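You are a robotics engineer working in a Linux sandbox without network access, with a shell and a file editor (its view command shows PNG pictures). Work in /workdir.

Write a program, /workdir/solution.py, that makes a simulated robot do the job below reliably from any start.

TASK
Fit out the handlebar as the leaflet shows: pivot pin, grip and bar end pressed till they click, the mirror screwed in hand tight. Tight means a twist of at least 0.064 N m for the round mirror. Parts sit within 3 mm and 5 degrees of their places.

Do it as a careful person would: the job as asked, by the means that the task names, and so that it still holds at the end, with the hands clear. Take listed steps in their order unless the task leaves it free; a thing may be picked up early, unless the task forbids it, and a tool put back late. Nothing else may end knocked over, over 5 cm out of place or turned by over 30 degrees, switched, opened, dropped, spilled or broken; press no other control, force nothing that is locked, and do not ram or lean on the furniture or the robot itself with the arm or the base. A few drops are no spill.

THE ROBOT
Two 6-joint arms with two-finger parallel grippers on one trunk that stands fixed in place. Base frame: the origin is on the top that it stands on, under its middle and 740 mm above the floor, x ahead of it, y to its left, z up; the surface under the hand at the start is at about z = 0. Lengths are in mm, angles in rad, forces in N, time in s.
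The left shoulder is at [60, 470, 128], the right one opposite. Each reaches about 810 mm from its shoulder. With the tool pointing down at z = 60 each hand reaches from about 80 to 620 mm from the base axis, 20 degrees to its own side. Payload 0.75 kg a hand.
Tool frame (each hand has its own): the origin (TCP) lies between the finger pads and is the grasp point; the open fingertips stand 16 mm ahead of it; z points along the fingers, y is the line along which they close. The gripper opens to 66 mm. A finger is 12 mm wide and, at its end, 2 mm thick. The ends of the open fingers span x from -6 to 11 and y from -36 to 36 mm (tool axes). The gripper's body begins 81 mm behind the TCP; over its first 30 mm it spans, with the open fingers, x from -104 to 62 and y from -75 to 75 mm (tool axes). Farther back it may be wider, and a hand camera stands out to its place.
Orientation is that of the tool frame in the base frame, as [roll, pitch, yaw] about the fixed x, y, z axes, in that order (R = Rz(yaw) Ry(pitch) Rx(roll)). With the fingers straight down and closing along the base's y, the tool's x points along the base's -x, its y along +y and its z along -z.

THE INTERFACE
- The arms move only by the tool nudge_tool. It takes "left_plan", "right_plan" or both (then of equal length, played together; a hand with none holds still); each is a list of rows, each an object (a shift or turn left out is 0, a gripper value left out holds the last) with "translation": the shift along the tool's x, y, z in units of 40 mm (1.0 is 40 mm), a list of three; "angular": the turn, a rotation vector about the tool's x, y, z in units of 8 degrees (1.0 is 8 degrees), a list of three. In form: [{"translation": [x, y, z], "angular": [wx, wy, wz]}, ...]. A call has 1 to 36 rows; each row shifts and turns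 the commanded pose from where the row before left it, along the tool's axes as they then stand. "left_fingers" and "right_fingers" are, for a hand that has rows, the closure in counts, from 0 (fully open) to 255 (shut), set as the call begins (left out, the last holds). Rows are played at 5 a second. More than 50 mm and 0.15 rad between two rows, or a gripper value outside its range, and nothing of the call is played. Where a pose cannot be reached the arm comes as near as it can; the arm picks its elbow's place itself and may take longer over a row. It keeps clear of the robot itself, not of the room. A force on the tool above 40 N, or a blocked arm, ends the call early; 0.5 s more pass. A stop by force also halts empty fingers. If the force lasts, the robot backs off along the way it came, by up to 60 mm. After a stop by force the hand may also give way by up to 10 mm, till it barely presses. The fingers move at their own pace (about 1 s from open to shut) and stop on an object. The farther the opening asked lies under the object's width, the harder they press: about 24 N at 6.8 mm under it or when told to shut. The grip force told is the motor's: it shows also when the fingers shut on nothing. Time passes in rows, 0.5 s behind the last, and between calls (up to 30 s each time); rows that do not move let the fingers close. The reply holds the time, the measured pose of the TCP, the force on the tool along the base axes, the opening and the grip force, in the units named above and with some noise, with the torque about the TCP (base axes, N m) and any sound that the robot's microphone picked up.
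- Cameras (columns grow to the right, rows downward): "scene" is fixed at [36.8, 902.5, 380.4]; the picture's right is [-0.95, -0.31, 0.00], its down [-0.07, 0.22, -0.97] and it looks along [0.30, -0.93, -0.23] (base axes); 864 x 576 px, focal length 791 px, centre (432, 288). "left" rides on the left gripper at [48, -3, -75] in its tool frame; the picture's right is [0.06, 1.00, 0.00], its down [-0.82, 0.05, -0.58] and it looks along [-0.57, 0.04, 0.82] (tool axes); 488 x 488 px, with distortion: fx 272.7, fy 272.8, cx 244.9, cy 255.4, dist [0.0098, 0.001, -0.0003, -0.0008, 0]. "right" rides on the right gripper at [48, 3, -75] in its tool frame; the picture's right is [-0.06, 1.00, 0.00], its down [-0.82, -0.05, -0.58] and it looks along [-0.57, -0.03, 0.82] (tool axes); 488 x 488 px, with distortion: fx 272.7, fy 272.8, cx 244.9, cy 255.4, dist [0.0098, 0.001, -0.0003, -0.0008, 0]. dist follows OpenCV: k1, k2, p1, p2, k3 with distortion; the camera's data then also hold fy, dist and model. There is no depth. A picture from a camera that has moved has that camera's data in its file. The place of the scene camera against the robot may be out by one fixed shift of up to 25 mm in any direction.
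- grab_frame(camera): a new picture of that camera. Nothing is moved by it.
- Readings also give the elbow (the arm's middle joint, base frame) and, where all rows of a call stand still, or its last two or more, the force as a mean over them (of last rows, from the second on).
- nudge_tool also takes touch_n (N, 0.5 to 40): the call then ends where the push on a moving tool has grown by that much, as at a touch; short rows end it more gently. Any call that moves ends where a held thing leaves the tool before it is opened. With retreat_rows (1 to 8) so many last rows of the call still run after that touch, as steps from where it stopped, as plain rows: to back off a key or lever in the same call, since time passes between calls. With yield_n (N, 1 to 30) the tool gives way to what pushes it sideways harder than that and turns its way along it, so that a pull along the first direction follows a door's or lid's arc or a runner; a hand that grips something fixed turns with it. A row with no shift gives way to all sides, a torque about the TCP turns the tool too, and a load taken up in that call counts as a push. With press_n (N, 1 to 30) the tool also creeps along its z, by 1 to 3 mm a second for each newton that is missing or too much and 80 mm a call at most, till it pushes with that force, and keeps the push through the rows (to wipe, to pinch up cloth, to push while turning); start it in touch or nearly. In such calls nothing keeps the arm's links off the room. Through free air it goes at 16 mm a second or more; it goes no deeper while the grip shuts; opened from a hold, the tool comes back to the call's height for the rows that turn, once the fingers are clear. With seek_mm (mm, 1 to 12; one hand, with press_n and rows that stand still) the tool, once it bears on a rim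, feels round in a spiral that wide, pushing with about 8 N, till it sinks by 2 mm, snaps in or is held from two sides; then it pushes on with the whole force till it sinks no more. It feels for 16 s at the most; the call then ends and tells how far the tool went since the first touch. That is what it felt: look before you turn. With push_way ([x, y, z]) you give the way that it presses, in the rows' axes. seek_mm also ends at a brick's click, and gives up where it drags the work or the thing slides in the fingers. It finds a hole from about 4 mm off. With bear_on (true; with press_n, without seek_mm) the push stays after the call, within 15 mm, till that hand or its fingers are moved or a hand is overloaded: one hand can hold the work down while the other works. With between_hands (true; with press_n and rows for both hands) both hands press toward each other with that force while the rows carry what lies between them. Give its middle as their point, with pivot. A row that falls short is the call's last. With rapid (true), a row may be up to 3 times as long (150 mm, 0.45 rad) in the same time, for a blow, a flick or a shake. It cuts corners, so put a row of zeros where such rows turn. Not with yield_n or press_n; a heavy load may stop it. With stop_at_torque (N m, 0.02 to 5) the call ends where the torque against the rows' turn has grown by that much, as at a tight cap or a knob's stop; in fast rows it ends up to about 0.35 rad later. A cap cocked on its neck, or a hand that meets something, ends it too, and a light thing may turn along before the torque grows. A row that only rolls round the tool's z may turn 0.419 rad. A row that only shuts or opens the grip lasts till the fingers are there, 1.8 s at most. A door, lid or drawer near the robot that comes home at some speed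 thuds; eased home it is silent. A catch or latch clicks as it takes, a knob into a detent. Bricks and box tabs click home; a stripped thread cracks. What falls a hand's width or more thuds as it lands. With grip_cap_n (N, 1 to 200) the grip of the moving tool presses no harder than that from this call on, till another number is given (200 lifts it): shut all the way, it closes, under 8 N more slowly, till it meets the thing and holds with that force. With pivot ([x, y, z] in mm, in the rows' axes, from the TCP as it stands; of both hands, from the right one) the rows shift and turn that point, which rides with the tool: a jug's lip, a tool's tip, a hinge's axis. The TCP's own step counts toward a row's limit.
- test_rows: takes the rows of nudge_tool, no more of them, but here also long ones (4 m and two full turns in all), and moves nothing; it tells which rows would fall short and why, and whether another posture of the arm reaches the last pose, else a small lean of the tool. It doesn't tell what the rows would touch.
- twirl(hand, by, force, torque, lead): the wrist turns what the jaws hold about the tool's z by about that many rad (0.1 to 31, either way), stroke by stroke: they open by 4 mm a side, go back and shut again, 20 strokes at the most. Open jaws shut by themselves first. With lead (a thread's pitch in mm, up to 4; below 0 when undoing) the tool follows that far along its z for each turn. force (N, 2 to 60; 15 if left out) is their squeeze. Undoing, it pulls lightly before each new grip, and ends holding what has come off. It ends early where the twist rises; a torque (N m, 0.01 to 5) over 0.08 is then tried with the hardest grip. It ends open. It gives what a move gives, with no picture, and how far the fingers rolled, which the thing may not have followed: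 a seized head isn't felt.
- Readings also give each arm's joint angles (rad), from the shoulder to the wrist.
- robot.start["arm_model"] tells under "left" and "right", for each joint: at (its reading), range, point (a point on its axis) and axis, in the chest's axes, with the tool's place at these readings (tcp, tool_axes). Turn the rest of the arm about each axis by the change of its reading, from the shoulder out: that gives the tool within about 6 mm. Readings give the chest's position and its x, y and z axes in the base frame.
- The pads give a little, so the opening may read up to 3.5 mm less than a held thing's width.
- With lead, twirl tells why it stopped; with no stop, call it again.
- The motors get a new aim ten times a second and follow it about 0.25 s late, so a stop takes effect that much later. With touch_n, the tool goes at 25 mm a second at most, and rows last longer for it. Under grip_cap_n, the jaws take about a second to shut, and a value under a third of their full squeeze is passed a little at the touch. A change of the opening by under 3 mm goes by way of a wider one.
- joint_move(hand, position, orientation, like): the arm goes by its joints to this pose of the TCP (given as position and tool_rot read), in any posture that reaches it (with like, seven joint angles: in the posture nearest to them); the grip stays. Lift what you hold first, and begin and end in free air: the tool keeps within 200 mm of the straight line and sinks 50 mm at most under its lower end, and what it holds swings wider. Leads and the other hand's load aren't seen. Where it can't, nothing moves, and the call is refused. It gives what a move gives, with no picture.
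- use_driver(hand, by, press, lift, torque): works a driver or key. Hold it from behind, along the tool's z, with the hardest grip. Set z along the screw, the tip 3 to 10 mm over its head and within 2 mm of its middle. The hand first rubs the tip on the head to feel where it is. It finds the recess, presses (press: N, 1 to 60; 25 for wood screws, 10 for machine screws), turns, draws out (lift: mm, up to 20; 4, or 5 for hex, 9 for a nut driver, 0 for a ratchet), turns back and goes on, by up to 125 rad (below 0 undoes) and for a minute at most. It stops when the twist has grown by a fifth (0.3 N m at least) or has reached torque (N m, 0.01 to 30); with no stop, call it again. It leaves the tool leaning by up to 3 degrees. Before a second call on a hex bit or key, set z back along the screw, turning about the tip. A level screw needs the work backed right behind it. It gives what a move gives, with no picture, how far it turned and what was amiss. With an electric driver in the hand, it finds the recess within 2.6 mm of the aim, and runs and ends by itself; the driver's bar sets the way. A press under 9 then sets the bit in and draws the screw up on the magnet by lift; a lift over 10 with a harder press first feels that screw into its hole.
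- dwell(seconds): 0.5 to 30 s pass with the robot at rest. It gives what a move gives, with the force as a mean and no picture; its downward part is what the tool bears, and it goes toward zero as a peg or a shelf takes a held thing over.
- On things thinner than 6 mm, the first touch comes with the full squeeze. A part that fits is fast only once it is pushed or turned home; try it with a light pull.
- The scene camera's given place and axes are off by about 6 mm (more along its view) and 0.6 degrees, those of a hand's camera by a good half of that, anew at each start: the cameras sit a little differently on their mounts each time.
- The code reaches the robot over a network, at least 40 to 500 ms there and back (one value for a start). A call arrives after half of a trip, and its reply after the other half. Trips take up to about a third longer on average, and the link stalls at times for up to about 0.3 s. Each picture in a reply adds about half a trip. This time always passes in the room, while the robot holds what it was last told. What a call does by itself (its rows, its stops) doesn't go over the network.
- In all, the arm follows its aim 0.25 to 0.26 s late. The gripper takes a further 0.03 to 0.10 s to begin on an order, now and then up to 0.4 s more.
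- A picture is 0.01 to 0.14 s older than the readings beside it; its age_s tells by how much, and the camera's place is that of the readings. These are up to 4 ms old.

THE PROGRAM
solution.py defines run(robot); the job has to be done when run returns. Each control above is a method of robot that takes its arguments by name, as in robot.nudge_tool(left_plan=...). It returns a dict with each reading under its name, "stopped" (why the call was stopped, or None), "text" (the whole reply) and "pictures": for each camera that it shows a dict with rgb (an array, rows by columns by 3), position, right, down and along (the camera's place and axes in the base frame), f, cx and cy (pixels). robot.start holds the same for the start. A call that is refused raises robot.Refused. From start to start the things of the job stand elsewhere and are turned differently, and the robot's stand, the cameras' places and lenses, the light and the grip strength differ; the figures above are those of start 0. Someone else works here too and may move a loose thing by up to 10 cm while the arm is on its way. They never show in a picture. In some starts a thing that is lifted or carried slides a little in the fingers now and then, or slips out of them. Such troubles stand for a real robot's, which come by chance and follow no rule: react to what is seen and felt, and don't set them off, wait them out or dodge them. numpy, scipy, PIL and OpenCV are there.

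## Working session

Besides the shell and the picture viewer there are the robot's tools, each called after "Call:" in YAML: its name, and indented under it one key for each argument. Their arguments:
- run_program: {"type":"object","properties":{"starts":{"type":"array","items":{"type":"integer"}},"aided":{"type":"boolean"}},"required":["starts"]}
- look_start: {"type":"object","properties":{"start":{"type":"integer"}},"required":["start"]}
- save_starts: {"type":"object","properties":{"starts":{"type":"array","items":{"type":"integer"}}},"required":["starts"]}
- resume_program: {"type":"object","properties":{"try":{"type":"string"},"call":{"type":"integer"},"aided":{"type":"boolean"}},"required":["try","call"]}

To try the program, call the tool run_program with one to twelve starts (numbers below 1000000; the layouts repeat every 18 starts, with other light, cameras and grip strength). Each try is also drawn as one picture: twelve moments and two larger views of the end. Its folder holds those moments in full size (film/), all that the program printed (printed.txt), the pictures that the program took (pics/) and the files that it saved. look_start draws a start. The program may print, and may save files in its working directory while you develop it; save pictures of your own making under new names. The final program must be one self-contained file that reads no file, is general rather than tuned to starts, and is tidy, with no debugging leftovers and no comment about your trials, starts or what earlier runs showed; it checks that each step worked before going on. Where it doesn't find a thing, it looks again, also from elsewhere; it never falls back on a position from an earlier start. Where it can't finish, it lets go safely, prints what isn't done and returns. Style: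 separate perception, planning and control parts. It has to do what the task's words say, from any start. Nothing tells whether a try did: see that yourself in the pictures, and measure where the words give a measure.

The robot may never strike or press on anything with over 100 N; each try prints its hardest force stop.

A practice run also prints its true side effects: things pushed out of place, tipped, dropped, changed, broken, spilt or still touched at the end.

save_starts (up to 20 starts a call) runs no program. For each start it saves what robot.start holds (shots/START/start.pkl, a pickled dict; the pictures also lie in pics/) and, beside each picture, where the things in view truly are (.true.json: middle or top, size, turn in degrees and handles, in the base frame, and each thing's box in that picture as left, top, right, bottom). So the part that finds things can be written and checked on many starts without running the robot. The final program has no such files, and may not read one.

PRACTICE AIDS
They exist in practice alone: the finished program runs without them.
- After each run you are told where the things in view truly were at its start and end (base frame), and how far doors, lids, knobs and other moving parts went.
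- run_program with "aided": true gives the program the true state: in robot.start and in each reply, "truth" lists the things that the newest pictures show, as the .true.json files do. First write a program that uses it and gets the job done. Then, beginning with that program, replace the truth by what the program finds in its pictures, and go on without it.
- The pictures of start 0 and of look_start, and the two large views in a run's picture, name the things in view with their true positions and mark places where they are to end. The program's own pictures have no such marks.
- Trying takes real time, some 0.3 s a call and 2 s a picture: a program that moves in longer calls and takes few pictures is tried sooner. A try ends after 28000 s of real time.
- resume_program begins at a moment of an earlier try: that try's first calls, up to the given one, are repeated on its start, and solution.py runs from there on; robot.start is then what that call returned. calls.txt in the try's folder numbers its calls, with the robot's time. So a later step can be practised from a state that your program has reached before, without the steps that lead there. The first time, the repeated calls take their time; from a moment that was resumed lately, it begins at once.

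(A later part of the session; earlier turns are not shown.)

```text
truly, at the end (base frame, mm): handlebar stub middle [254.0, -19.0, 57.0], turned -88.0 degrees; brake lever middle [303.0, -18.0, 83.0], turned -89.0 degrees; blue thrust ring middle [253.0, 4.0, 85.0], turned -178.0 degrees; throttle tube middle [255.0, -58.0, 85.0], turned 179.0 degrees; pivot pin middle [287.0, 54.0, 90.0], turned -56.0 degrees; hand grip middle [255.0, -62.0, 85.0], turned 152.0 degrees; red bar end middle [257.0, -119.0, 85.0], turned 4.0 degrees; round mirror middle [250.0, 55.0, 185.0], turned 88.0 degrees; grip board middle [328.0, -352.0, 12.0], turned -85.0 degrees; lever board middle [330.0, 330.0, 17.0], turned -84.0 degrees
[12] STEP find the stub and the boards True sim 26 s cpu 14 s
[27] STEP find the loose parts True sim 70 s cpu 33 s
[47] STEP turn the stub to the arms True sim 122 s cpu 38 s
[87] wiggle brake lever
[105] STEP fit the brake lever True sim 248 s cpu 56 s
[105]   TRUE brake lever [ 0.7 50.  83. ] yaw 0.0 tilt 2 stub [254.0, -19.0, 57.0] -88.0
[135] wiggle pivot pin
[145] REPLY nudge_tool ['heard: snap']
[155] STEP fit the pivot pin True sim 342 s cpu 68 s
[155]   TRUE pivot pin [-71.8  35.5  90. ] yaw 32.0 tilt 1 stub [254.0, -19.0, 57.0] -88.0
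[210] STEP fit the thrust ring True sim 448 s cpu 82 s
[210]   TRUE blue thrust ring [-23.   -0.2  85. ] yaw 267.0 tilt 90 stub [254.0, -19.0, 57.0] -88.0
[277] STEP fit the throttle tube True sim 575 s cpu 107 s
[277]   TRUE throttle tube [39.  -0.4 85. ] yaw 90.0 tilt 90 stub [254.0, -19.0, 57.0] -88.0
[323] REPLY nudge_tool ['heard: snap']
[333] STEP fit the hand grip True sim 687 s cpu 124 s
[333]   TRUE hand grip [43.  -0.5 85. ] yaw 190.0 tilt 90 stub [254.0, -19.0, 57.0] -88.0
[368] wiggle bar end
[381] REPLY nudge_tool ['heard: snap']
[391] STEP fit the bar end True sim 796 s cpu 137 s
[391]   TRUE red bar end [100.   -0.5  85. ] yaw 63.0 tilt 89 stub [254.0, -19.0, 57.0] -88.0
[540] STEP fit the mirror True sim 1121 s cpu 164 s
[540]   TRUE round mirror [-74.1  -1.4 185. ] yaw 176.0 tilt 0 stub [254.0, -19.0, 57.0] -88.0
[543] STEP check the lever True sim 1132 s cpu 167 s
[545] STEP clear the hands True sim 1145 s cpu 169 s
The handlebar is fitted out.

start 40: the program ran to its end; ended at 1403 s after 700 calls; force stops 0; side effects: none; picture: runs/027_start40/film.png
truly, at the start (base frame, mm): handlebar stub middle [275.0, -51.0, 57.0], turned -146.0 degrees; brake lever middle [301.0, 270.0, 22.0], turned -55.0 degrees; blue thrust ring middle [201.0, -306.0, 30.0], turned -49.0 degrees; throttle tube middle [281.0, -358.0, 31.0], turned -67.0 degrees; pivot pin middle [183.0, 99.0, 17.0], turned -53.0 degrees; hand grip middle [366.0, -349.0, 35.0], turned 104.0 degrees; red bar end middle [211.0, -408.0, 29.0], turned 95.0 degrees; round mirror middle [407.0, 269.0, 95.0], turned -101.0 degrees; grip board middle [301.0, -357.0, 12.0], turned -85.0 degrees; lever board middle [323.0, 285.0, 17.0], turned -101.0 degrees; teal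 t-shirt middle [213.0, 732.0, 40.0], its own corners (two of the hem, then the upper outer ends) [[278.0, 752.0, 6.0], [266.0, 762.0, 6.0], [298.0, 727.0, 5.0], [249.0, 847.0, 44.0]], the middle of its top edge [165.0, 764.0, 80.0], 12% lying open; washing basket middle [343.0, 734.0, 43.0], turned -90.0 degrees; teal t-shirt middle [465.0, 742.0, 38.0], its own corners (two of the hem, then the upper outer ends) [[337.0, 791.0, 6.0], [407.0, 634.0, 6.0], [484.0, 661.0, 18.0], [428.0, 795.0, 5.0]], the middle of its top edge [508.0, 660.0, 8.0], 13% lying open
truly, at the end (base frame, mm): handlebar stub middle [265.0, -9.0, 57.0], turned -98.0 degrees; brake lever middle [314.0, -17.0, 83.0], turned -99.0 degrees; blue thrust ring middle [268.0, 14.0, 85.0], turned 172.0 degrees; throttle tube middle [260.0, -48.0, 85.0], turned 171.0 degrees; pivot pin middle [311.0, 57.0, 90.0], turned 13.0 degrees; hand grip middle [260.0, -52.0, 85.0], turned 166.0 degrees; red bar end middle [252.0, -109.0, 85.0], turned -7.0 degrees; round mirror middle [274.0, 64.0, 185.0], turned 101.0 degrees; grip board middle [303.0, -356.0, 12.0], turned -84.0 degrees; lever board middle [322.0, 285.0, 17.0], turned -101.0 degrees; teal t-shirt middle [213.0, 732.0, 40.0], its own corners (two of the hem, then the upper outer ends) [[278.0, 752.0, 6.0], [266.0, 762.0, 6.0], [298.0, 727.0, 5.0], [249.0, 847.0, 44.0]], the middle of its top edge [165.0, 764.0, 80.0], 12% lying open; washing basket middle [343.0, 734.0, 43.0], turned -90.0 degrees
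[12] STEP find the stub and the boards True sim 21 s cpu 12 s
[82] STEP find the loose parts True sim 190 s cpu 89 s
[103] STEP turn the stub to the arms True sim 229 s cpu 93 s
[267] wiggle brake lever
[285] STEP fit the brake lever True sim 656 s cpu 233 s
[285]   TRUE brake lever [-0.  50.5 83. ] yaw 0.0 tilt 2 stub [265.0, -9.0, 57.0] -98.0
[321] REPLY nudge_tool ['heard: snap']
[331] STEP fit the pivot pin True sim 732 s cpu 246 s
[331]   TRUE pivot pin [-71.6  35.4  90. ] yaw 111.0 tilt 0 stub [265.0, -9.0, 57.0] -98.0
[388] STEP fit the thrust ring True sim 827 s cpu 261 s
[388]   TRUE blue thrust ring [-23.2  -0.2  85. ] yaw 269.0 tilt 90 stub [265.0, -9.0, 57.0] -98.0
[441] STEP fit the throttle tube True sim 916 s cpu 281 s
[441]   TRUE throttle tube [39.3  0.5 85. ] yaw 91.0 tilt 90 stub [265.0, -9.0, 57.0] -98.0
[488] REPLY nudge_tool ['heard: snap']
[498] STEP fit the hand grip True sim 1008 s cpu 299 s
[498]   TRUE hand grip [43.3  1.  85. ] yaw 258.0 tilt 90 stub [265.0, -9.0, 57.0] -98.0
[545] REPLY nudge_tool ['heard: snap']
[555] STEP fit the bar end True sim 1092 s cpu 315 s
[555]   TRUE red bar end [99.8  0.9 85. ] yaw 91.0 tilt 90 stub [265.0, -9.0, 57.0] -98.0
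[694] STEP fit the mirror True sim 1372 s cpu 348 s
[694]   TRUE round mirror [-73.5  -1.2 185. ] yaw 199.0 tilt 0 stub [265.0, -9.0, 57.0] -98.0
[697] STEP check the lever True sim 1383 s cpu 351 s
[700] STEP clear the hands True sim 1403 s cpu 352 s
The handlebar is fitted out.

start 41: the program ran to its end; ended at 1169 s after 621 calls; force stops 0; side effects: none; picture: runs/027_start41/film.png
truly, at the start (base frame, mm): handlebar stub middle [378.0, 99.0, 57.0], turned -8.0 degrees; brake lever middle [348.0, 365.0, 24.0], turned 101.0 degrees; blue thrust ring middle [250.0, -280.0, 30.0], turned -33.0 degrees; throttle tube middle [341.0, -308.0, 31.0], turned -52.0 degrees; pivot pin middle [526.0, 302.0, 17.0], turned 145.0 degrees; hand grip middle [420.0, -277.0, 35.0], turned 119.0 degrees; red bar end middle [287.0, -375.0, 29.0], turned 111.0 degrees; round mirror middle [464.0, 312.0, 95.0], turned -90.0 degrees; grip board middle [360.0, -302.0, 12.0], turned -69.0 degrees; lever board middle [378.0, 312.0, 17.0], turned -90.0 degrees; handlebar leaflet middle [675.0, 43.0, 133.0], turned -89.0 degrees
truly, at the end (base frame, mm): handlebar stub middle [251.0, -8.0, 57.0], turned -86.0 degrees; brake lever middle [302.0, -5.0, 82.0], turned -86.0 degrees; blue thrust ring middle [249.0, 15.0, 85.0], turned -176.0 degrees; throttle tube middle [254.0, -46.0, 85.0], turned 5.0 degrees; pivot pin middle [281.0, 66.0, 90.0], turned -168.0 degrees; hand grip middle [254.0, -51.0, 85.0], turned 6.0 degrees; red bar end middle [258.0, -108.0, 85.0], turned 167.0 degrees; round mirror middle [244.0, 66.0, 185.0], turned 93.0 degrees; lever board middle [378.0, 312.0, 17.0], turned -90.0 degrees; grip board middle [360.0, -301.0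, 12.0], turned -69.0 degrees
[12] STEP find the stub and the boards True sim 21 s cpu 10 s
[74] STEP find the loose parts True sim 194 s cpu 74 s
[93] STEP turn the stub to the arms True sim 239 s cpu 79 s
[149] wiggle brake lever
[172] STEP fit the brake lever True sim 395 s cpu 112 s
[172]   TRUE brake lever [ 0.6 51.1 82. ] yaw 0.0 tilt 2 stub [251.0, -8.0, 57.0] -86.0
[223] REPLY nudge_tool ['heard: snap']
[233] STEP fit the pivot pin True sim 489 s cpu 128 s
[233]   TRUE pivot pin [-71.7  35.1  90. ] yaw -82.0 tilt 1 stub [251.0, -8.0, 57.0] -86.0
[292] STEP fit the thrust ring True sim 584 s cpu 144 s
[292]   TRUE blue thrust ring [-23.1  -0.4  85. ] yaw -90.0 tilt 90 stub [251.0, -8.0, 57.0] -86.0
[345] STEP fit the throttle tube True sim 667 s cpu 158 s
[345]   TRUE throttle tube [39.1  0.3 85. ] yaw 90.0 tilt 90 stub [251.0, -8.0, 57.0] -86.0
[388] REPLY nudge_tool ['heard: snap']
[398] STEP fit the hand grip True sim 753 s cpu 173 s
[398]   TRUE hand grip [43.1 -0.  85. ] yaw 92.0 tilt 90 stub [251.0, -8.0, 57.0] -86.0
[448] REPLY nudge_tool ['heard: snap']
[458] STEP fit the bar end True sim 845 s cpu 188 s
[458]   TRUE red bar end [100.2   0.   85. ] yaw 259.0 tilt 90 stub [251.0, -8.0, 57.0] -86.0
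[616] STEP fit the mirror True sim 1148 s cpu 222 s
[616]   TRUE round mirror [-74.3  -1.8 185. ] yaw 179.0 tilt 0 stub [251.0, -8.0, 57.0] -86.0
[619] STEP check the lever True sim 1158 s cpu 225 s
[621] STEP clear the hands True sim 1169 s cpu 226 s
The handlebar is fitted out.

start 42: the program ran to its end; ended at 967 s after 542 calls; force stops 0; side effects: none; picture: runs/027_start42/film.png
truly, at the start (base frame, mm): handlebar stub middle [301.0, -11.0, 57.0], turned 66.0 degrees; brake lever middle [200.0, 259.0, 11.0], turned -128.0 degrees; blue thrust ring middle [306.0, -261.0, 30.0], turned -65.0 degrees; throttle tube middle [368.0, -334.0, 31.0], turned -84.0 degrees; pivot pin middle [308.0, 314.0, 26.0], turned 49.0 degrees; hand grip middle [452.0, -349.0, 35.0], turned 87.0 degrees; red bar end middle [287.0, -361.0, 29.0], turned 79.0 degrees; round mirror middle [451.0, 322.0, 95.0], turned -88.0 degrees; lever board middle [365.0, 318.0, 17.0], turned -88.0 degrees; grip board middle [388.0, -338.0, 12.0], turned -101.0 degrees; washing basket middle [393.0, 784.0, 43.0], turned -90.0 degrees; teal t-shirt middle [515.0, 792.0, 38.0], its own corners (two of the hem, then the upper outer ends) [[387.0, 841.0, 6.0], [457.0, 684.0, 6.0], [534.0, 711.0, 18.0], [478.0, 845.0, 5.0]], the middle of its top edge [558.0, 710.0, 8.0], 13% lying open; teal t-shirt middle [263.0, 782.0, 40.0], its own corners (two of the hem, then the upper outer ends) [[328.0, 802.0, 6.0], [316.0, 812.0, 6.0], [348.0, 777.0, 5.0], [299.0, 897.0, 44.0]], the middle of its top edge [215.0, 814.0, 80.0], 12% lying open
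truly, at the end (base frame, mm): handlebar stub middle [250.0, -5.0, 57.0], turned -86.0 degrees; brake lever middle [299.0, -2.0, 83.0], turned -86.0 degrees; blue thrust ring middle [248.0, 18.0, 85.0], turned -176.0 degrees; throttle tube middle [253.0, -44.0, 85.0], turned -178.0 degrees; pivot pin middle [280.0, 69.0, 90.0], turned 82.0 degrees; hand grip middle [253.0, -48.0, 85.0], turned 179.0 degrees; red bar end middle [257.0, -105.0, 85.0], turned -179.0 degrees; round mirror middle [244.0, 69.0, 185.0], turned -1.0 degrees; grip board middle [388.0, -338.0, 12.0], turned -101.0 degrees; lever board middle [366.0, 318.0, 17.0], turned -88.0 degrees
[12] STEP find the stub and the boards True sim 21 s cpu 11 s
[24] STEP find the loose parts True sim 52 s cpu 25 s
[65] STEP turn the stub to the arms True sim 147 s cpu 35 s
[122] STEP fit the brake lever True sim 234 s cpu 52 s
[122]   TRUE brake lever [-0.5 50.2 83. ] yaw 0.0 tilt 2 stub [250.0, -6.0, 57.0] -86.0
[160] REPLY nudge_tool ['heard: snap']
[170] STEP fit the pivot pin True sim 305 s cpu 63 s
[170]   TRUE pivot pin [-72.7  35.2  90. ] yaw 168.0 tilt 1 stub [250.0, -6.0, 57.0] -86.0
[226] STEP fit the thrust ring True sim 391 s cpu 77 s
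[226]   TRUE blue thrust ring [-24.1  -0.3  85. ] yaw -91.0 tilt 90 stub [250.0, -6.0, 57.0] -86.0
[276] STEP fit the throttle tube True sim 467 s cpu 94 s
[276]   TRUE throttle tube [38.1  0.3 85. ] yaw -90.0 tilt 90 stub [250.0, -6.0, 57.0] -86.0
[318] REPLY nudge_tool ['heard: snap']
[328] STEP fit the hand grip True sim 552 s cpu 109 s
[328]   TRUE hand grip [43.1 -0.  85. ] yaw 265.0 tilt 90 stub [250.0, -6.0, 57.0] -86.0
[368] REPLY nudge_tool ['heard: snap']
[378] STEP fit the bar end True sim 629 s cpu 121 s
[378]   TRUE red bar end [99.2  0.1 85. ] yaw -74.0 tilt 89 stub [250.0, -6.0, 57.0] -86.0
[420] wiggle mirror
[535] STEP fit the mirror True sim 931 s cpu 149 s
[535]   TRUE round mirror [-74.2  -0.8 185. ] yaw 85.0 tilt 0 stub [250.0, -5.0, 57.0] -86.0
[538] STEP check the lever True sim 942 s cpu 153 s
[542] STEP clear the hands True sim 966 s cpu 154 s
The handlebar is fitted out.

start 43: the program ran to its end; ended at 1022 s after 517 calls; force stops 0; side effects: none; picture: runs/027_start43/film.png
truly, at the start (base frame, mm): handlebar stub middle [341.0, 74.0, 57.0], turned 12.0 degrees; brake lever middle [254.0, 338.0, 15.0], turned -98.0 degrees; blue thrust ring middle [278.0, -246.0, 30.0], turned -48.0 degrees; throttle tube middle [359.0, -296.0, 31.0], turned -66.0 degrees; pivot pin middle [506.0, 211.0, 17.0], turned -77.0 degrees; hand grip middle [444.0, -286.0, 35.0], turned 105.0 degrees; red bar end middle [290.0, -347.0, 29.0], turned 97.0 degrees; round mirror middle [455.0, 308.0, 95.0], turned -98.0 degrees; grip board middle [379.0, -295.0, 12.0], turned -83.0 degrees; lever board middle [370.0, 320.0, 17.0], turned -98.0 degrees; handlebar leaflet middle [655.0, 19.0, 133.0], turned -90.0 degrees
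truly, at the end (base frame, mm): handlebar stub middle [240.0, -6.0, 57.0], turned -87.0 degrees; brake lever middle [290.0, -4.0, 83.0], turned -87.0 degrees; blue thrust ring middle [239.0, 18.0, 85.0], turned 3.0 degrees; throttle tube middle [243.0, -44.0, 85.0], turned 4.0 degrees; pivot pin middle [272.0, 68.0, 91.0], turned -48.0 degrees; hand grip middle [243.0, -49.0, 85.0], turned 6.0 degrees; red bar end middle [246.0, -106.0, 85.0], turned 118.0 degrees; round mirror middle [235.0, 68.0, 185.0], turned 89.0 degrees; lever board middle [369.0, 320.0, 17.0], turned -98.0 degrees; grip board middle [379.0, -294.0, 12.0], turned -83.0 degrees
[12] STEP find the stub and the boards True sim 24 s cpu 13 s
[24] STEP find the loose parts True sim 58 s cpu 27 s
[44] STEP turn the stub to the arms True sim 116 s cpu 33 s
fit the brake lever: the fingers missed the brake lever
[112] STEP fit the brake lever True sim 239 s cpu 58 s
[112]   TRUE brake lever [-0.3 51.1 83. ] yaw 0.0 tilt 2 stub [240.0, -6.0, 57.0] -87.0
[145] wiggle pivot pin
[154] REPLY nudge_tool ['heard: snap']
[164] STEP fit the pivot pin True sim 323 s cpu 69 s
[164]   TRUE pivot pin [-72.2  35.8  91. ] yaw 39.0 tilt 0 stub [240.0, -6.0, 57.0] -87.0
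[217] STEP fit the thrust ring True sim 421 s cpu 84 s
[217]   TRUE blue thrust ring [-24.    0.3  85. ] yaw 89.0 tilt 90 stub [240.0, -6.0, 57.0] -87.0
[265] STEP fit the throttle tube True sim 509 s cpu 100 s
[265]   TRUE throttle tube [38.1  1.  85. ] yaw 90.0 tilt 90 stub [240.0, -6.0, 57.0] -87.0
[307] REPLY nudge_tool ['heard: snap']
[317] STEP fit the hand grip True sim 609 s cpu 116 s
[317]   TRUE hand grip [43.1  0.7 85. ] yaw 92.0 tilt 90 stub [240.0, -6.0, 57.0] -87.0
[358] REPLY nudge_tool ['heard: snap']
[368] STEP fit the bar end True sim 689 s cpu 128 s
[368]   TRUE red bar end [100.2   0.8  85. ] yaw 194.0 tilt 92 stub [240.0, -6.0, 57.0] -87.0
[511] STEP fit the mirror True sim 994 s cpu 154 s
[511]   TRUE round mirror [-74.2  -1.1 185. ] yaw 176.0 tilt 0 stub [240.0, -6.0, 57.0] -87.0
[514] STEP check the lever True sim 1006 s cpu 157 s
[517] STEP clear the hands True sim 1022 s cpu 158 s
The handlebar is fitted out.

start 44: the program ran to its end; ended at 1143 s after 601 calls; force stops 0; side effects: none; picture: runs/027_start44/film.png
truly, at the start (base frame, mm): handlebar stub middle [321.0, -41.0, 57.0], turned 45.0 degrees; brake lever middle [156.0, 257.0, 6.0], turned -65.0 degrees; blue thrust ring middle [273.0, -289.0, 30.0], turned -59.0 degrees; throttle tube middle [343.0, -355.0, 31.0], turned -78.0 degrees; pivot pin middle [296.0, 122.0, 17.0], turned 130.0 degrees; hand grip middle [427.0, -362.0, 35.0], turned 93.0 degrees; red bar end middle [264.0, -391.0, 29.0], turned 85.0 degrees; round mirror middle [435.0, 292.0, 95.0], turned -89.0 degrees; grip board middle [363.0, -357.0, 12.0], turned -95.0 degrees; lever board middle [349.0, 290.0, 17.0], turned -89.0 degrees; teal t-shirt middle [263.0, 782.0,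 40.0], its own corners (two of the hem, then the upper outer ends) [[328.0, 802.0, 6.0], [316.0, 812.0, 6.0], [348.0, 777.0, 5.0], [299.0, 897.0, 44.0]], the middle of its top edge [215.0, 814.0, 80.0], 12% lying open; washing basket middle [393.0, 784.0, 43.0], turned -90.0 degrees
truly, at the end (base frame, mm): handlebar stub middle [231.0, -12.0, 57.0], turned -76.0 degrees; brake lever middle [279.0, 0.0, 83.0], turned -76.0 degrees; blue thrust ring middle [225.0, 11.0, 85.0], turned -165.0 degrees; throttle tube middle [240.0, -49.0, 85.0], turned -166.0 degrees; pivot pin middle [248.0, 67.0, 90.0], turned 26.0 degrees; hand grip middle [242.0, -54.0, 85.0], turned -168.0 degrees; red bar end middle [256.0, -109.0, 85.0], turned 44.0 degrees; round mirror middle [211.0, 60.0, 185.0], turned 88.0 degrees; grip board middle [364.0, -358.0, 12.0], turned -95.0 degrees; lever board middle [351.0, 290.0, 17.0], turned -89.0 degrees
[12] STEP find the stub and the boards True sim 21 s cpu 11 s
[46] STEP find the loose parts True sim 106 s cpu 46 s
[70] STEP turn the stub to the arms True sim 164 s cpu 51 s
[84] REPLY nudge_tool ['stopped in row 8 (left hand): the held thing left the tool; the commanded pose is now the measured one']
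fit the brake lever: a move ended early (stopped in row 8 (left hand): the held thing left the tool; the commanded pose is now the measured one)
fit the brake lever: the brake lever has turned in the fingers
[170] STEP fit the brake lever True sim 352 s cpu 90 s
[170]   TRUE brake lever [ 0.2 50.4 83. ] yaw 0.0 tilt 2 stub [231.0, -12.0, 57.0] -76.0
[206] REPLY nudge_tool ['heard: snap']
[216] STEP fit the pivot pin True sim 441 s cpu 104 s
[216]   TRUE pivot pin [-72.8  34.6  90. ] yaw 102.0 tilt 1 stub [231.0, -12.0, 57.0] -76.0
[247] wiggle thrust ring
[277] STEP fit the thrust ring True sim 545 s cpu 119 s
[277]   TRUE blue thrust ring [-23.8  -0.3  85. ] yaw -87.0 tilt 90 stub [231.0, -12.0, 57.0] -76.0
[336] STEP fit the throttle tube True sim 638 s cpu 139 s
[336]   TRUE throttle tube [39.  -0.5 85. ] yaw -90.0 tilt 90 stub [231.0, -12.0, 57.0] -76.0
[389] REPLY nudge_tool ['heard: snap']
[399] STEP fit the hand grip True sim 738 s cpu 153 s
[399]   TRUE hand grip [43.2 -0.5 85. ] yaw -91.0 tilt 90 stub [231.0, -12.0, 57.0] -76.0
[447] REPLY nudge_tool ['heard: snap']
[457] STEP fit the bar end True sim 829 s cpu 167 s
[457]   TRUE red bar end [99.9 -0.2 85. ] yaw 118.0 tilt 91 stub [231.0, -12.0, 57.0] -76.0
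[596] STEP fit the mirror True sim 1117 s cpu 197 s
[596]   TRUE round mirror [-74.7  -2.  185. ] yaw 164.0 tilt 0 stub [231.0, -12.0, 57.0] -76.0
[599] STEP check the lever True sim 1129 s cpu 200 s
[601] STEP clear the hands True sim 1143 s cpu 202 s
The handlebar is fitted out.

start 45: the program ran to its end; ended at 1182 s after 604 calls; force stops 0; side effects: none; picture: runs/027_start45/film.png
truly, at the start (base frame, mm): handlebar stub middle [424.0, -39.0, 57.0], turned 96.0 degrees; brake lever middle [254.0, 391.0, 14.0], turned -34.0 degrees; blue thrust ring middle [277.0, -287.0, 30.0], turned -58.0 degrees; throttle tube middle [348.0, -351.0, 31.0], turned -76.0 degrees; pivot pin middle [299.0, 28.0, 17.0], turned -50.0 degrees; hand grip middle [433.0, -356.0, 35.0], turned 95.0 degrees; red bar end middle [270.0, -389.0, 29.0], turned 86.0 degrees; round mirror middle [423.0, 316.0, 95.0], turned -100.0 degrees; grip board middle [368.0, -353.0, 12.0], turned -94.0 degrees; lever board middle [339.0, 332.0, 17.0], turned -100.0 degrees; teal t-shirt middle [263.0, 782.0, 40.0], its own corners (two of the hem, then the upper outer ends) [[328.0, 802.0, 6.0], [316.0, 812.0, 6.0], [348.0, 777.0, 5.0], [299.0, 897.0, 44.0]], the middle of its top edge [215.0, 814.0, 80.0], 12% lying open; washing basket middle [393.0, 784.0, 43.0], turned -90.0 degrees
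truly, at the end (base frame, mm): handlebar stub middle [218.0, -14.0, 57.0], turned -79.0 degrees; brake lever middle [267.0, -5.0, 82.0], turned -81.0 degrees; blue thrust ring middle [214.0, 9.0, 85.0], turned 11.0 degrees; throttle tube middle [225.0, -52.0, 85.0], turned 13.0 degrees; pivot pin middle [240.0, 64.0, 90.0], turned -58.0 degrees; hand grip middle [226.0, -56.0, 85.0], turned 12.0 degrees; red bar end middle [236.0, -113.0, 85.0], turned 18.0 degrees; round mirror middle [203.0, 59.0, 185.0], turned 87.0 degrees; lever board middle [338.0, 332.0, 17.0], turned -100.0 degrees; grip board middle [369.0, -353.0, 12.0], turned -94.0 degrees
[12] STEP find the stub and the boards True sim 21 s cpu 10 s
[39] STEP find the loose parts True sim 88 s cpu 37 s
[83] STEP turn the stub to the arms True sim 199 s cpu 48 s
[117] wiggle brake lever
[142] wiggle brake lever
[159] STEP fit the brake lever True sim 358 s cpu 75 s
[159]   TRUE brake lever [-0.4 49.8 83. ] yaw 0.0 tilt 2 stub [218.0, -14.0, 57.0] -80.0
[207] REPLY nudge_tool ['heard: snap']
[217] STEP fit the pivot pin True sim 459 s cpu 90 s
[217]   TRUE pivot pin [-72.  35.  90.] yaw 22.0 tilt 0 stub [218.0, -14.0, 57.0] -80.0
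[277] STEP fit the thrust ring True sim 561 s cpu 107 s
[277]   TRUE blue thrust ring [-23.5  -0.9  85. ] yaw 90.0 tilt 90 stub [218.0, -14.0, 57.0] -80.0
[334] STEP fit the throttle tube True sim 661 s cpu 121 s
[334]   TRUE throttle tube [38.6  0.3 85. ] yaw 90.0 tilt 90 stub [218.0, -14.0, 57.0] -80.0
[387] REPLY nudge_tool ['heard: snap']
[397] STEP fit the hand grip True sim 764 s cpu 135 s
[397]   TRUE hand grip [42.8  0.6 85. ] yaw 92.0 tilt 90 stub [218.0, -14.0, 57.0] -80.0
[445] REPLY nudge_tool ['heard: snap']
[455] STEP fit the bar end True sim 854 s cpu 149 s
[455]   TRUE red bar end [100.6   0.5  85. ] yaw 64.0 tilt 89 stub [218.0, -14.0, 57.0] -80.0
[598] STEP fit the mirror True sim 1154 s cpu 179 s
[598]   TRUE round mirror [-74.5  -0.8 185. ] yaw 166.0 tilt 0 stub [218.0, -14.0, 57.0] -79.0
[601] STEP check the lever True sim 1167 s cpu 182 s
[604] STEP clear the hands True sim 1182 s cpu 183 s
The handlebar is fitted out.

start 46: the program ran to its end; ended at 1051 s after 505 calls; force stops 0; side effects: none; picture: runs/027_start46/film.png
truly, at the start (base frame, mm): handlebar stub middle [328.0, -48.0, 57.0], turned -90.0 degrees; brake lever middle [141.0, 172.0, 6.0], turned -70.0 degrees; blue thrust ring middle [181.0, -341.0, 30.0], turned -35.0 degrees; throttle tube middle [271.0, -372.0, 31.0], turned -53.0 degrees; pivot pin middle [453.0, 64.0, 17.0], turned 176.0 degrees; hand grip middle [351.0, -343.0, 35.0], turned 118.0 degrees; red bar end middle [215.0, -437.0, 29.0], turned 110.0 degrees; round mirror middle [387.0, 296.0, 95.0], turned -89.0 degrees; grip board middle [290.0, -365.0, 12.0], turned -70.0 degrees; lever board middle [301.0, 294.0, 17.0], turned -89.0 degrees; teal t-shirt middle [213.0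, 732.0, 40.0], its own corners (two of the hem, then the upper outer ends) [[278.0, 752.0, 6.0], [266.0, 762.0, 6.0], [298.0, 727.0, 5.0], [249.0, 847.0, 44.0]], the middle of its top edge [165.0, 764.0, 80.0], 12% lying open; washing basket middle [343.0, 734.0, 43.0], turned -90.0 degrees; teal t-shirt middle [465.0, 742.0, 38.0], its own corners (two of the hem, then the upper outer ends) [[337.0, 791.0, 6.0], [407.0, 634.0, 6.0], [484.0, 661.0, 18.0], [428.0, 795.0, 5.0]], the middle of its top edge [508.0, 660.0, 8.0], 13% lying open
truly, at the end (base frame, mm): handlebar stub middle [269.0, -14.0, 57.0], turned -92.0 degrees; brake lever middle [318.0, -16.0, 83.0], turned -93.0 degrees; blue thrust ring middle [270.0, 10.0, 85.0], turned -2.0 degrees; throttle tube middle [267.0, -52.0, 85.0], turned 177.0 degrees; pivot pin middle [308.0, 57.0, 90.0], turned 67.0 degrees; hand grip middle [267.0, -57.0, 85.0], turned -1.0 degrees; red bar end middle [264.0, -114.0, 85.0], turned -2.0 degrees; round mirror middle [271.0, 61.0, 185.0], turned 82.0 degrees; grip board middle [291.0, -365.0, 12.0], turned -71.0 degrees; lever board middle [302.0, 294.0, 17.0], turned -89.0 degrees; teal t-shirt middle [213.0, 732.0, 40.0], its own corners (two of the hem, then the upper outer ends) [[278.0, 752.0, 6.0], [266.0, 762.0, 6.0], [298.0, 727.0, 5.0], [249.0, 847.0, 44.0]], the middle of its top edge [165.0, 764.0, 80.0], 12% lying open; washing basket middle [343.0, 734.0, 43.0], turned -90.0 degrees
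[12] STEP find the stub and the boards True sim 23 s cpu 11 s
[24] STEP find the loose parts True sim 56 s cpu 22 s
[43] STEP turn the stub to the arms True sim 100 s cpu 27 s
[87] STEP fit the brake lever True sim 188 s cpu 41 s
[87]   TRUE brake lever [ 0.3 50.  83. ] yaw -1.0 tilt 2 stub [269.0, -14.0, 57.0] -92.0
[120] wiggle pivot pin
[132] REPLY nudge_tool ['heard: snap']
[142] STEP fit the pivot pin True sim 300 s cpu 55 s
[142]   TRUE pivot pin [-72.3  36.5  90. ] yaw 159.0 tilt 0 stub [269.0, -14.0, 57.0] -92.0
[197] STEP fit the thrust ring True sim 409 s cpu 69 s
[197]   TRUE blue thrust ring [-24.    0.2  85. ] yaw 90.0 tilt 90 stub [269.0, -14.0, 57.0] -92.0
[245] STEP fit the throttle tube True sim 503 s cpu 90 s
[245]   TRUE throttle tube [38.  -0.7 85. ] yaw 90.0 tilt 90 stub [269.0, -14.0, 57.0] -92.0
[286] REPLY nudge_tool ['heard: snap']
[296] STEP fit the hand grip True sim 595 s cpu 109 s
[296]   TRUE hand grip [43.  -0.5 85. ] yaw 91.0 tilt 90 stub [269.0, -14.0, 57.0] -92.0
[343] REPLY nudge_tool ['heard: snap']
[353] STEP fit the bar end True sim 695 s cpu 123 s
[353]   TRUE red bar end [100.1  -1.5  85. ] yaw 88.0 tilt 90 stub [269.0, -14.0, 57.0] -92.0
[499] STEP fit the mirror True sim 1014 s cpu 151 s
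[499]   TRUE round mirror [-75.   -0.6 185. ] yaw 174.0 tilt 0 stub [269.0, -14.0, 57.0] -92.0
[503] STEP check the lever True sim 1035 s cpu 154 s
[505] STEP clear the hands True sim 1051 s cpu 155 s
The handlebar is fitted out.

start 47: the program ran to its end; ended at 970 s after 528 calls; force stops 0; side effects: none; picture: runs/027_start47/film.png
truly, at the start (base frame, mm): handlebar stub middle [199.0, -15.0, 57.0], turned -75.0 degrees; brake lever middle [339.0, 272.0, 15.0], turned -161.0 degrees; blue thrust ring middle [266.0, -268.0, 30.0], turned -45.0 degrees; throttle tube middle [349.0, -315.0, 31.0], turned -64.0 degrees; pivot pin middle [237.0, 235.0, 17.0], turned -148.0 degrees; hand grip middle [433.0, -301.0, 35.0], turned 107.0 degrees; red bar end middle [282.0, -369.0, 29.0], turned 99.0 degrees; round mirror middle [452.0, 353.0, 95.0], turned -79.0 degrees; grip board middle [369.0, -312.0, 12.0], turned -81.0 degrees; lever board middle [367.0, 338.0, 17.0], turned -79.0 degrees; handlebar leaflet middle [660.0, 25.0, 133.0], turned -87.0 degrees
truly, at the end (base frame, mm): handlebar stub middle [244.0, -4.0, 57.0], turned -86.0 degrees; brake lever middle [294.0, -2.0, 82.0], turned -87.0 degrees; blue thrust ring middle [243.0, 19.0, 85.0], turned -176.0 degrees; throttle tube middle [247.0, -43.0, 85.0], turned -177.0 degrees; pivot pin middle [276.0, 70.0, 90.0], turned -100.0 degrees; hand grip middle [247.0, -47.0, 85.0], turned -178.0 degrees; red bar end middle [251.0, -104.0, 85.0], turned -176.0 degrees; round mirror middle [239.0, 70.0, 185.0], turned 97.0 degrees; lever board middle [367.0, 338.0, 17.0], turned -79.0 degrees; grip board middle [373.0, -312.0, 12.0], turned -81.0 degrees
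[24] STEP find the stub and the boards True sim 54 s cpu 18 s
[36] STEP find the loose parts True sim 84 s cpu 32 s
[55] STEP turn the stub to the arms True sim 123 s cpu 37 s
[84] wiggle brake lever
[101] STEP fit the brake lever True sim 217 s cpu 51 s
[101]   TRUE brake lever [ 1.5 50.  83. ] yaw -1.0 tilt 2 stub [244.0, -4.0, 57.0] -86.0
[134] REPLY nudge_tool ['heard: snap']
[144] STEP fit the pivot pin True sim 293 s cpu 65 s
[144]   TRUE pivot pin [-71.6  37.1  90. ] yaw -14.0 tilt 0 stub [244.0, -4.0, 57.0] -86.0
[202] STEP fit the thrust ring True sim 387 s cpu 78 s
[202]   TRUE blue thrust ring [-23.    0.6  85. ] yaw 89.0 tilt 90 stub [244.0, -4.0, 57.0] -86.0
[254] STEP fit the throttle tube True sim 473 s cpu 97 s
[254]   TRUE throttle tube [39.1  0.3 85. ] yaw 90.0 tilt 90 stub [244.0, -4.0, 57.0] -86.0
[310] REPLY nudge_tool ['heard: snap']
[320] STEP fit the hand grip True sim 579 s cpu 114 s
[320]   TRUE hand grip [43.1 -0.  85. ] yaw -92.0 tilt 90 stub [244.0, -4.0, 57.0] -86.0
[363] REPLY nudge_tool ['heard: snap']
[373] STEP fit the bar end True sim 659 s cpu 127 s
[373]   TRUE red bar end [100.2   0.   85. ] yaw -58.0 tilt 89 stub [244.0, -4.0, 57.0] -86.0
[523] STEP fit the mirror True sim 949 s cpu 152 s
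[523]   TRUE round mirror [-74.2   0.2 185. ] yaw 183.0 tilt 0 stub [244.0, -4.0, 57.0] -86.0
[526] STEP check the lever True sim 958 s cpu 154 s
[528] STEP clear the hands True sim 969 s cpu 156 s
The handlebar is fitted out.
```

```bash
cd /workdir; grep -h "turned .*True" runs/027_start*/log.txt | sed 's/.*turned//' | cut -c1-150; echo; grep -v "call " runs/027_start37/log.txt | sed -n '/STEP turn the stub/,/> enter/p' | grep -v "see .* stub" | cut -c1-170 | head -50
```

```text
 [3.15 0.  ] True tz [-0.12 -0.15  0.4 ] mirror d -0.1 aside [-0.3 -0.4  0. ] ang [-0.  -0.3  0. ] F [ 1. -2.  2.] w 20.2
 [3.14 0.  ] True tz [0.1  0.07 0.48] mirror d -0.1 aside [ 0.9 -0.8  0. ] ang [-0.2  0.   0. ] F [ 8.  3. -0.] w 19.7
 [3.14 0.  ] True tz [0.22 0.15 0.42] mirror d -0.6 aside [-2.1 -0.7  0. ] ang [-0.2  0.   0. ] F [-5. -4.  3.] w 20.1
 [3.15 0.  ] True tz [0.17 0.19 0.33] mirror d -0.4 aside [0.1 0.5 0. ] ang [ 0.2 -0.1  0. ] F [ 7.  4. 11.] w 20.0
 [3.14 0.  ] True tz [ 0.02 -0.07  0.39] mirror d 0.6 aside [-0.4 -0.4  0. ] ang [-0.2  0.2  0. ] F [  3.  -1. -10.] w 20.0
 [3.15 0.  ] True tz [-0.16  0.05  0.42] mirror d -0.0 aside [-0.2 -0.4  0. ] ang [-0.2 -0.   0. ] F [ 3. -0. -3.] w 20.0
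 [3.13 0.  ] True tz [-0.1  -0.19  0.5 ] mirror d 0.0 aside [0.1 3.6 0. ] ang [ 0.4 -0.5  0. ] F [-4. -3. -0.] w 20.9
 [3.16 0.  ] True tz [0.18 0.04 0.45] mirror d 0.1 aside [-3.9 -0.   0. ] ang [0.  0.7 0. ] F [4. 2. 1.] w 20.0
 [3.13 0.  ] True tz [0.18 0.02 0.41] mirror d 0.3 aside [-0.1  0.2  0. ] ang [-0.1  0.   0. ] F [-1. -1.  1.] w 20.0
 [3.15 0.  ] True tz [0.09 0.1  0.38] mirror d -0.2 aside [-0.4  0.   0. ] ang [0.1 0.  0. ] F [10.  2.  0.] w 19.9
 [3.14 0.  ] True tz [-0.18  0.01  0.37] mirror d 0.8 aside [-0.9 -0.2  0. ] ang [0.1 0.1 0. ] F [ 3.  0. -9.] w 20.4
 [3.16 0.  ] True tz [0.21 0.   0.41] mirror d -0.5 aside [-1.8  0.7  0. ] ang [-0.   0.6  0. ] F [ 8.  5. -1.] w 19.8

[46 239s] STEP turn the stub to the arms True sim 115 s cpu 32 s
[46 239s] checkpoint 3
[46 239s] > locate brake lever
[46 239s] > study brake lever
[49 249s]   see 049_l brake lever OK sup 0.71 n 197 like 0.96  moved [-0.2  0.  -0.8] [ 0.5 -1.  -0.2]
[49 249s] > put_in brake lever
[49 249s] > pick_up brake lever
[49 250s] > take left brake lever
[49 250s] > hover left brake lever
[53 262s]   see 053_l brake lever OK sup 0.59 n 214 like 0.87  moved [-0.  -0.1 -1. ] [ 1.4 -0.  -0.1]
[53 263s]   see 053_l brake lever OK sup 0.66 n 217 like 0.86 S moved [-3.3 -1.2 -5.3] [ 2.4  2.  -0. ]
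[53 264s]   sightings 053_l brake lever ['0.61 [162. 289.] r0', '0.22 [137. 277.] r1']
[53 264s]   see 053_l brake lever OK sup 0.70 n 221 like 0.88  moved [ -5.6  -2.5 -13.4] [10.3  2.4  1.3]
[53 266s] PRINT fit the brake lever: no way to take the brake lever
[53 266s] > recover
[57 274s] > locate brake lever
[57 274s] > study brake lever
[61 291s]   see 061_l brake lever OK sup 0.64 n 208 like 0.82  moved [4.8 1.7 2.2] [-0.2 -1.9 -0.8]
[61 292s]   see 061_l brake lever OK sup 0.71 n 199 like 0.95 S moved [4.2 1.8 4.7] [-4.6 -4.9  0.8]
[61 295s]   sightings 061_l brake lever ['0.63 [160. 289.] r0', '0.23 [160. 287.] r1']
[61 295s] > put_in brake lever
[61 295s] > pick_up brake lever
[61 305s] PRINT fit the brake lever: no way to take the brake lever
[61 305s] > recover
[65 315s] > locate brake lever
[65 315s] > study brake lever
[68 324s]   see 068_l brake lever OK sup 0.69 n 205 like 0.82  moved [-0.4  0.1  1.3] [-0.3  0.1 -0.1]
[68 324s] > put_in brake lever
[68 324s] > pick_up brake lever
[68 338s] PRINT fit the brake lever: no way to take the brake lever
[68 338s] > recover
[72 347s] > locate brake lever
[72 347s] > study brake lever
[75 355s]   see 075_l brake lever OK sup 0.68 n 208 like 0.83  moved [-0.2  0.1  1. ] [-1.1  0.1  0.1]
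[75 355s]   see 075_l brake lever OK sup 0.73 n 198 like 0.95 S moved [-0.4  0.   2.5] [-4.3 -2.8  1.7]
[75 357s]   sightings 075_l brake lever ['0.70 [156. 290.] r0', '0.22 [160. 288.] r1']
[75 357s] > put_in brake lever
[75 357s] > pick_up brake lever
[75 363s] PRINT fit the brake lever: no way to take the brake lever
[75 363s] > recover
[79 371s] > locate brake lever
[79 371s] > study brake lever
[82 377s]   see 082_l brake lever OK sup 0.67 n 210 like 0.86  moved [-0.2 -0.   0.5] [-1.1 -1.6  0.1]
[82 377s]   see 082_l brake lever OK sup 0.70 n 201 like 0.94 S moved [-0.3 -0.3  1.3] [-4.2 -3.1  1.6]
[82 379s]   sightings 082_l brake lever ['0.66 [158. 291.] r0', '0.24 [203. 306.] r1', '0.24 [162. 287.] r1']
[82 379s] > put_in brake lever
[82 379s] > pick_up brake lever
[82 380s] > take left brake lever
[82 380s] > hover left brake lever
[86 396s]   see 086_l brake lever OK sup 0.59 n 200 like 0.76  moved [-0.9  0.4  1. ] [1.2 0.1 0.1]
```

```bash
cd /workdir; grep -v "call " runs/027_start40/log.txt | sed -n '/STEP find the stub/,/> enter/p' | grep -v -E "see .* (stub|board)|> park|settle|> overview" | cut -c1-150 | head -100
```

```text
[12 68s] STEP find the stub and the boards True sim 21 s cpu 12 s
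[12 68s] checkpoint 1
[12 68s] > find brake lever
[15 92s]   sightings 015_l brake lever ['0.17 [382. 380.] r1', '0.17 [395. 378.] r0', '0.15 [348. 189.] r1']
[18 110s]   sightings 018_l brake lever ['0.19 [400. 377.] r1', '0.17 [400. 377.] r0', '0.15 [338. 388.] r1']
[21 130s]   sightings 021_l brake lever ['0.18 [400. 372.] r0', '0.18 [402. 393.] r1', '0.17 [400. 376.] r1']
[24 157s]   sightings 024_l brake lever ['0.25 [396. 377.] r1', '0.19 [290. 396.] r0', '0.17 [290. 396.] r1']
[27 186s]   sightings 027_l brake lever ['0.17 [447. 243.] r0', '0.16 [363. 186.] r1', '0.15 [199. 287.] r0']
[30 203s]   sightings 030_l brake lever ['0.18 [447. 245.] r0', '0.16 [362. 184.] r0', '0.16 [288. 390.] r0']
[33 220s]   sightings 033_l brake lever ['0.23 [475. 292.] r0', '0.18 [400. 375.] r1', '0.18 [401. 392.] r1']
[36 233s]   sightings 036_l brake lever ['0.17 [288. 394.] r0', '0.17 [256. 201.] r1', '0.16 [256. 201.] r0']
[40 246s]   sightings 040_l brake lever ['0.17 [273. 180.] r1', '0.17 [258. 199.] r1', '0.16 [256. 199.] r0']
[43 256s]   sightings 043_l brake lever ['0.27 [430. 575.] r1', '0.24 [430. 566.] r0', '0.22 [400. 377.] r1']
[46 264s]   sightings 046_l brake lever ['0.19 [446. 238.] r1', '0.13 [368. 185.] r0', '0.12 [465. 236.] r1']
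[49 277s]   sightings 049_l brake lever ['0.37 [447. 568.] r0', '0.35 [338. 568.] r0', '0.33 [249. 565.] r1']
[49 277s] > confirm brake lever
[52 289s]   sightings 052_l brake lever ['0.22 [507. 571.] r0', '0.22 [414. 571.] r0', '0.22 [480. 575.] r1']
[55 304s]   sightings 055_l brake lever ['0.67 [584. 567.] r1', '0.60 [554. 567.] r1', '0.47 [622. 567.] r0']
[55 304s]   see 055_l brake lever OK sup 0.78 n 94 like 1.00  moved [19.6 28.   7.9] [57.7  1.6 -1.4]
[55 304s] > find pivot pin
[58 318s]   sightings 058_l pivot pin ['0.00 [280. 311.] r1', '0.00 [270. 322.] r1', '0.00 [252. 322.] r2']
[61 330s]   sightings 061_l pivot pin ['0.16 [248. 273.] r0', '0.00 [381.  67.] r1', '0.00 [270. 322.] r1']
[64 341s]   sightings 064_l pivot pin ['0.02 [476. 285.] r1', '0.01 [340. 256.] r1', '0.01 [324. 278.] r1']
[67 358s]   sightings 067_l pivot pin ['0.03 [322. 282.] r1', '0.02 [227. 417.] r1', '0.00 [361. 223.] r0']
[70 372s]   sightings 070_l pivot pin ['0.01 [333. 272.] r1', '0.01 [351. 243.] r1', '0.01 [370. 226.] r1']
[73 383s]   sightings 073_l pivot pin ['0.01 [331. 340.] r2', '0.01 [369. 228.] r1', '0.00 [277. 315.] r1']
[76 393s]   sightings 076_l pivot pin ['0.04 [331. 274.] r1', '0.02 [476. 286.] r1', '0.01 [367. 228.] r1']
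[79 401s]   sightings 079_l pivot pin ['0.65 [192.  99.] r0', '0.55 [195.  85.] r1', '0.18 [195.  78.] r2']
[79 401s] > confirm pivot pin
[82 413s]   sightings 082_l pivot pin ['0.60 [192. 100.] r0', '0.54 [192.  90.] r2']
[82 413s]   see 082_l pivot pin OK sup 0.76 n 38 like 0.63  moved [ 0.3 -0.3 -3.1] [-0.1 -0.1 -0. ]
[82 413s] STEP find the loose parts True sim 190 s cpu 89 s
[82 413s] checkpoint 2
[82 413s] > arrange_stub
[82 415s] > slide_stub
[103 465s] STEP turn the stub to the arms True sim 229 s cpu 93 s
[103 465s] checkpoint 3
[103 465s] > locate brake lever
[103 465s] > study brake lever
[106 476s]   see 106_l brake lever NO sup 0.31 n 203 like 0.37 S moved [0. 0. 0.] [0. 0. 0.]
[106 476s]   see 106_l brake lever NO sup 0.31 n 200 like 0.37 S moved [0. 0. 0.] [0. 0. 0.]
[106 479s]   sightings 106_l brake lever ['0.22 [547. 550.] r0', '0.21 [547. 571.] r1', '0.17 [615. 569.] r0']
[110 493s]   see 110_l brake lever NO sup 0.33 n 202 like 0.39 S moved [0. 0. 0.] [0. 0. 0.]
[110 494s]   see 110_l brake lever NO sup 0.34 n 197 like 0.41 S moved [0. 0. 0.] [0. 0. 0.]
[110 496s]   sightings 110_l brake lever ['0.37 [517. 568.] r1', '0.36 [543. 587.] r0', '0.35 [520. 558.] r1']
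[110 496s] > find brake lever
[113 507s]   sightings 113_l brake lever ['0.29 [491. 566.] r0', '0.28 [378. 564.] r1', '0.27 [484. 566.] r1']
[116 516s]   sightings 116_l brake lever ['0.33 [451. 564.] r1', '0.30 [460. 564.] r0', '0.29 [345. 562.] r1']
[119 529s]   sightings 119_l brake lever ['0.29 [159. 561.] r0', '0.28 [184. 559.] r1', '0.19 [297. 394.] r1']
[122 543s]   sightings 122_l brake lever ['0.26 [591. 556.] r1', '0.21 [586. 554.] r0', '0.19 [451. 240.] r0']
[125 554s]   sightings 125_l brake lever ['0.38 [396. 567.] r1', '0.37 [468. 569.] r1', '0.33 [407. 569.] r0']
[125 554s] > confirm brake lever
[128 569s]   sightings 128_l brake lever ['0.22 [421. 574.] r0', '0.20 [478. 568.] r0', '0.19 [497. 570.] r1']
[131 586s]   sightings 131_l brake lever ['0.19 [455. 574.] r1', '0.17 [459. 576.] r0', '0.15 [495. 551.] r1']
[131 586s] > confirm brake lever
[134 595s]   sightings 134_l brake lever ['0.19 [405. 383.] r1', '0.16 [403. 383.] r0', '0.14 [501. 572.] r0']
[138 614s]   sightings 138_l brake lever ['0.31 [486. 563.] r1', '0.28 [456. 563.] r0', '0.25 [444. 563.] r1']
[141 626s]   sightings 141_l brake lever ['0.30 [588. 547.] r1', '0.26 [555. 564.] r0', '0.24 [555. 564.] r1']
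[144 636s]   sightings 144_l brake lever ['0.25 [499. 559.] r0', '0.24 [352. 559.] r1', '0.24 [350. 559.] r0']
[147 650s]   sightings 147_l brake lever ['0.36 [362. 185.] r1', '0.19 [362. 185.] r0', '0.16 [288. 391.] r0']
[147 650s] > confirm brake lever
[150 667s]   sightings 150_l brake lever ['0.16 [315. 171.] r0', '0.14 [353. 165.] r1', '0.13 [361. 180.] r1']
[154 687s]   sightings 154_l brake lever ['0.18 [370. 176.] r0', '0.17 [370. 178.] r1', '0.13 [368. 161.] r0']
[157 698s]   sightings 157_l brake lever ['0.23 [200. 290.] r0', '0.22 [171. 569.] r1', '0.21 [ 63. 399.] r1']
[161 714s]   sightings 161_l brake lever ['0.20 [308. 174.] r0', '0.16 [367. 180.] r0', '0.14 [365. 182.] r1']
[164 724s]   sightings 164_l brake lever ['0.19 [201. 285.] r0', '0.16 [207. 328.] r0', '0.15 [183. 289.] r0']
[167 739s]   sightings 167_l brake lever ['0.16 [260. 199.] r0', '0.15 [366. 182.] r1', '0.15 [366. 180.] r0']
[170 751s]   sightings 170_l brake lever ['0.26 [183. 282.] r0', '0.18 [203. 278.] r1', '0.18 [256. 201.] r0']
[174 769s]   sightings 174_r brake lever ['0.13 [ 463. -305.] r1', '0.02 [325. -73.] r1', '0.01 [342. -75.] r1']
[177 780s]   sightings 177_r brake lever ['0.18 [368. 181.] r0', '0.14 [ 358. -255.] r1', '0.12 [ 360. -253.] r0']
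[180 793s]   sightings 180_r brake lever ['0.21 [256. 194.] r1', '0.14 [ 247. -266.] r1', '0.11 [ 241. -245.] r0']
[183 806s]   sightings 183_r brake lever ['0.17 [ 453. -313.] r0', '0.15 [ 434. -316.] r0', '0.14 [ 440. -367.] r0']
[186 824s]   sightings 186_r brake lever ['0.32 [ 267. -453.] r0', '0.22 [ 354. -250.] r1', '0.18 [ 354. -250.] r0']
[189 838s]   sightings 189_r brake lever ['0.20 [ 287. -255.] r0', '0.19 [ 184. -340.] r1', '0.18 [ 249. -259.] r1']
[192 851s]   sightings 192_r brake lever ['0.24 [ 436. -369.] r0', '0.14 [ 448. -367.] r0', '0.14 [ 448. -366.] r1']
[195 862s]   sightings 195_r brake lever ['0.21 [ 435. -369.] r0', '0.17 [ 276. -458.] r1', '0.17 [ 382. -445.] r0']
[198 874s]   sightings 198_r brake lever ['0.19 [ 169. -509.] r0', '0.18 [ 196. -394.] r0', '0.16 [ 270. -454.] r1']
[201 883s]   sightings 201_l brake lever ['0.23 [404. 392.] r1', '0.18 [401. 375.] r1', '0.18 [401. 371.] r0']
[204 894s]   sightings 204_l brake lever ['0.40 [262. 205.] r1', '0.21 [162. 464.] r1', '0.18 [402. 377.] r1']
[204 894s] > confirm brake lever
[207 908s]   sightings 207_l brake lever ['0.18 [254. 184.] r1', '0.15 [257. 200.] r1', '0.14 [257. 201.] r0']
[211 921s]   sightings 211_l brake lever ['0.19 [265. 197.] r0', '0.15 [265. 197.] r1', '0.14 [320. 186.] r0']
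[214 932s]   sightings 214_l brake lever ['0.30 [241. 569.] r1', '0.27 [239. 558.] r0', '0.26 [ 96. 520.] r0']
[219 953s]   sightings 219_l brake lever ['0.21 [288. 180.] r0', '0.14 [367. 165.] r0', '0.13 [337. 187.] r1']
[222 962s]   sightings 222_l brake lever ['0.57 [309. 269.] r0', '0.22 [ 98. 412.] r0', '0.19 [150. 433.] r1']
[222 962s] > confirm brake lever
[225 973s]   sightings 225_l brake lever ['0.56 [309. 270.] r0', '0.32 [341. 192.] r0', '0.31 [362. 191.] r1']
[225 973s]   see 225_l brake lever OK sup 0.82 n 203 like 0.95  moved [-2.2  3.9  3.3] [22.4  0.9 -1.5]
[225 974s] > study brake lever
[228 982s]   see 228_l brake lever OK sup 0.74 n 207 like 0.93  moved [-0.2  0.  -0.7] [-0.5 -0.6  0.1]
[228 982s] > put_in brake lever
[228 982s] > pick_up brake lever
[228 982s] > take left brake lever
[228 982s] > hover left brake lever
[231 988s]   see 231_l brake lever OK sup 0.73 n 190 like 0.94  moved [-0.  -0.7 -0.5] [ 0.7 -0.1  0.2]
[242 1000s] > enter left brake lever
```

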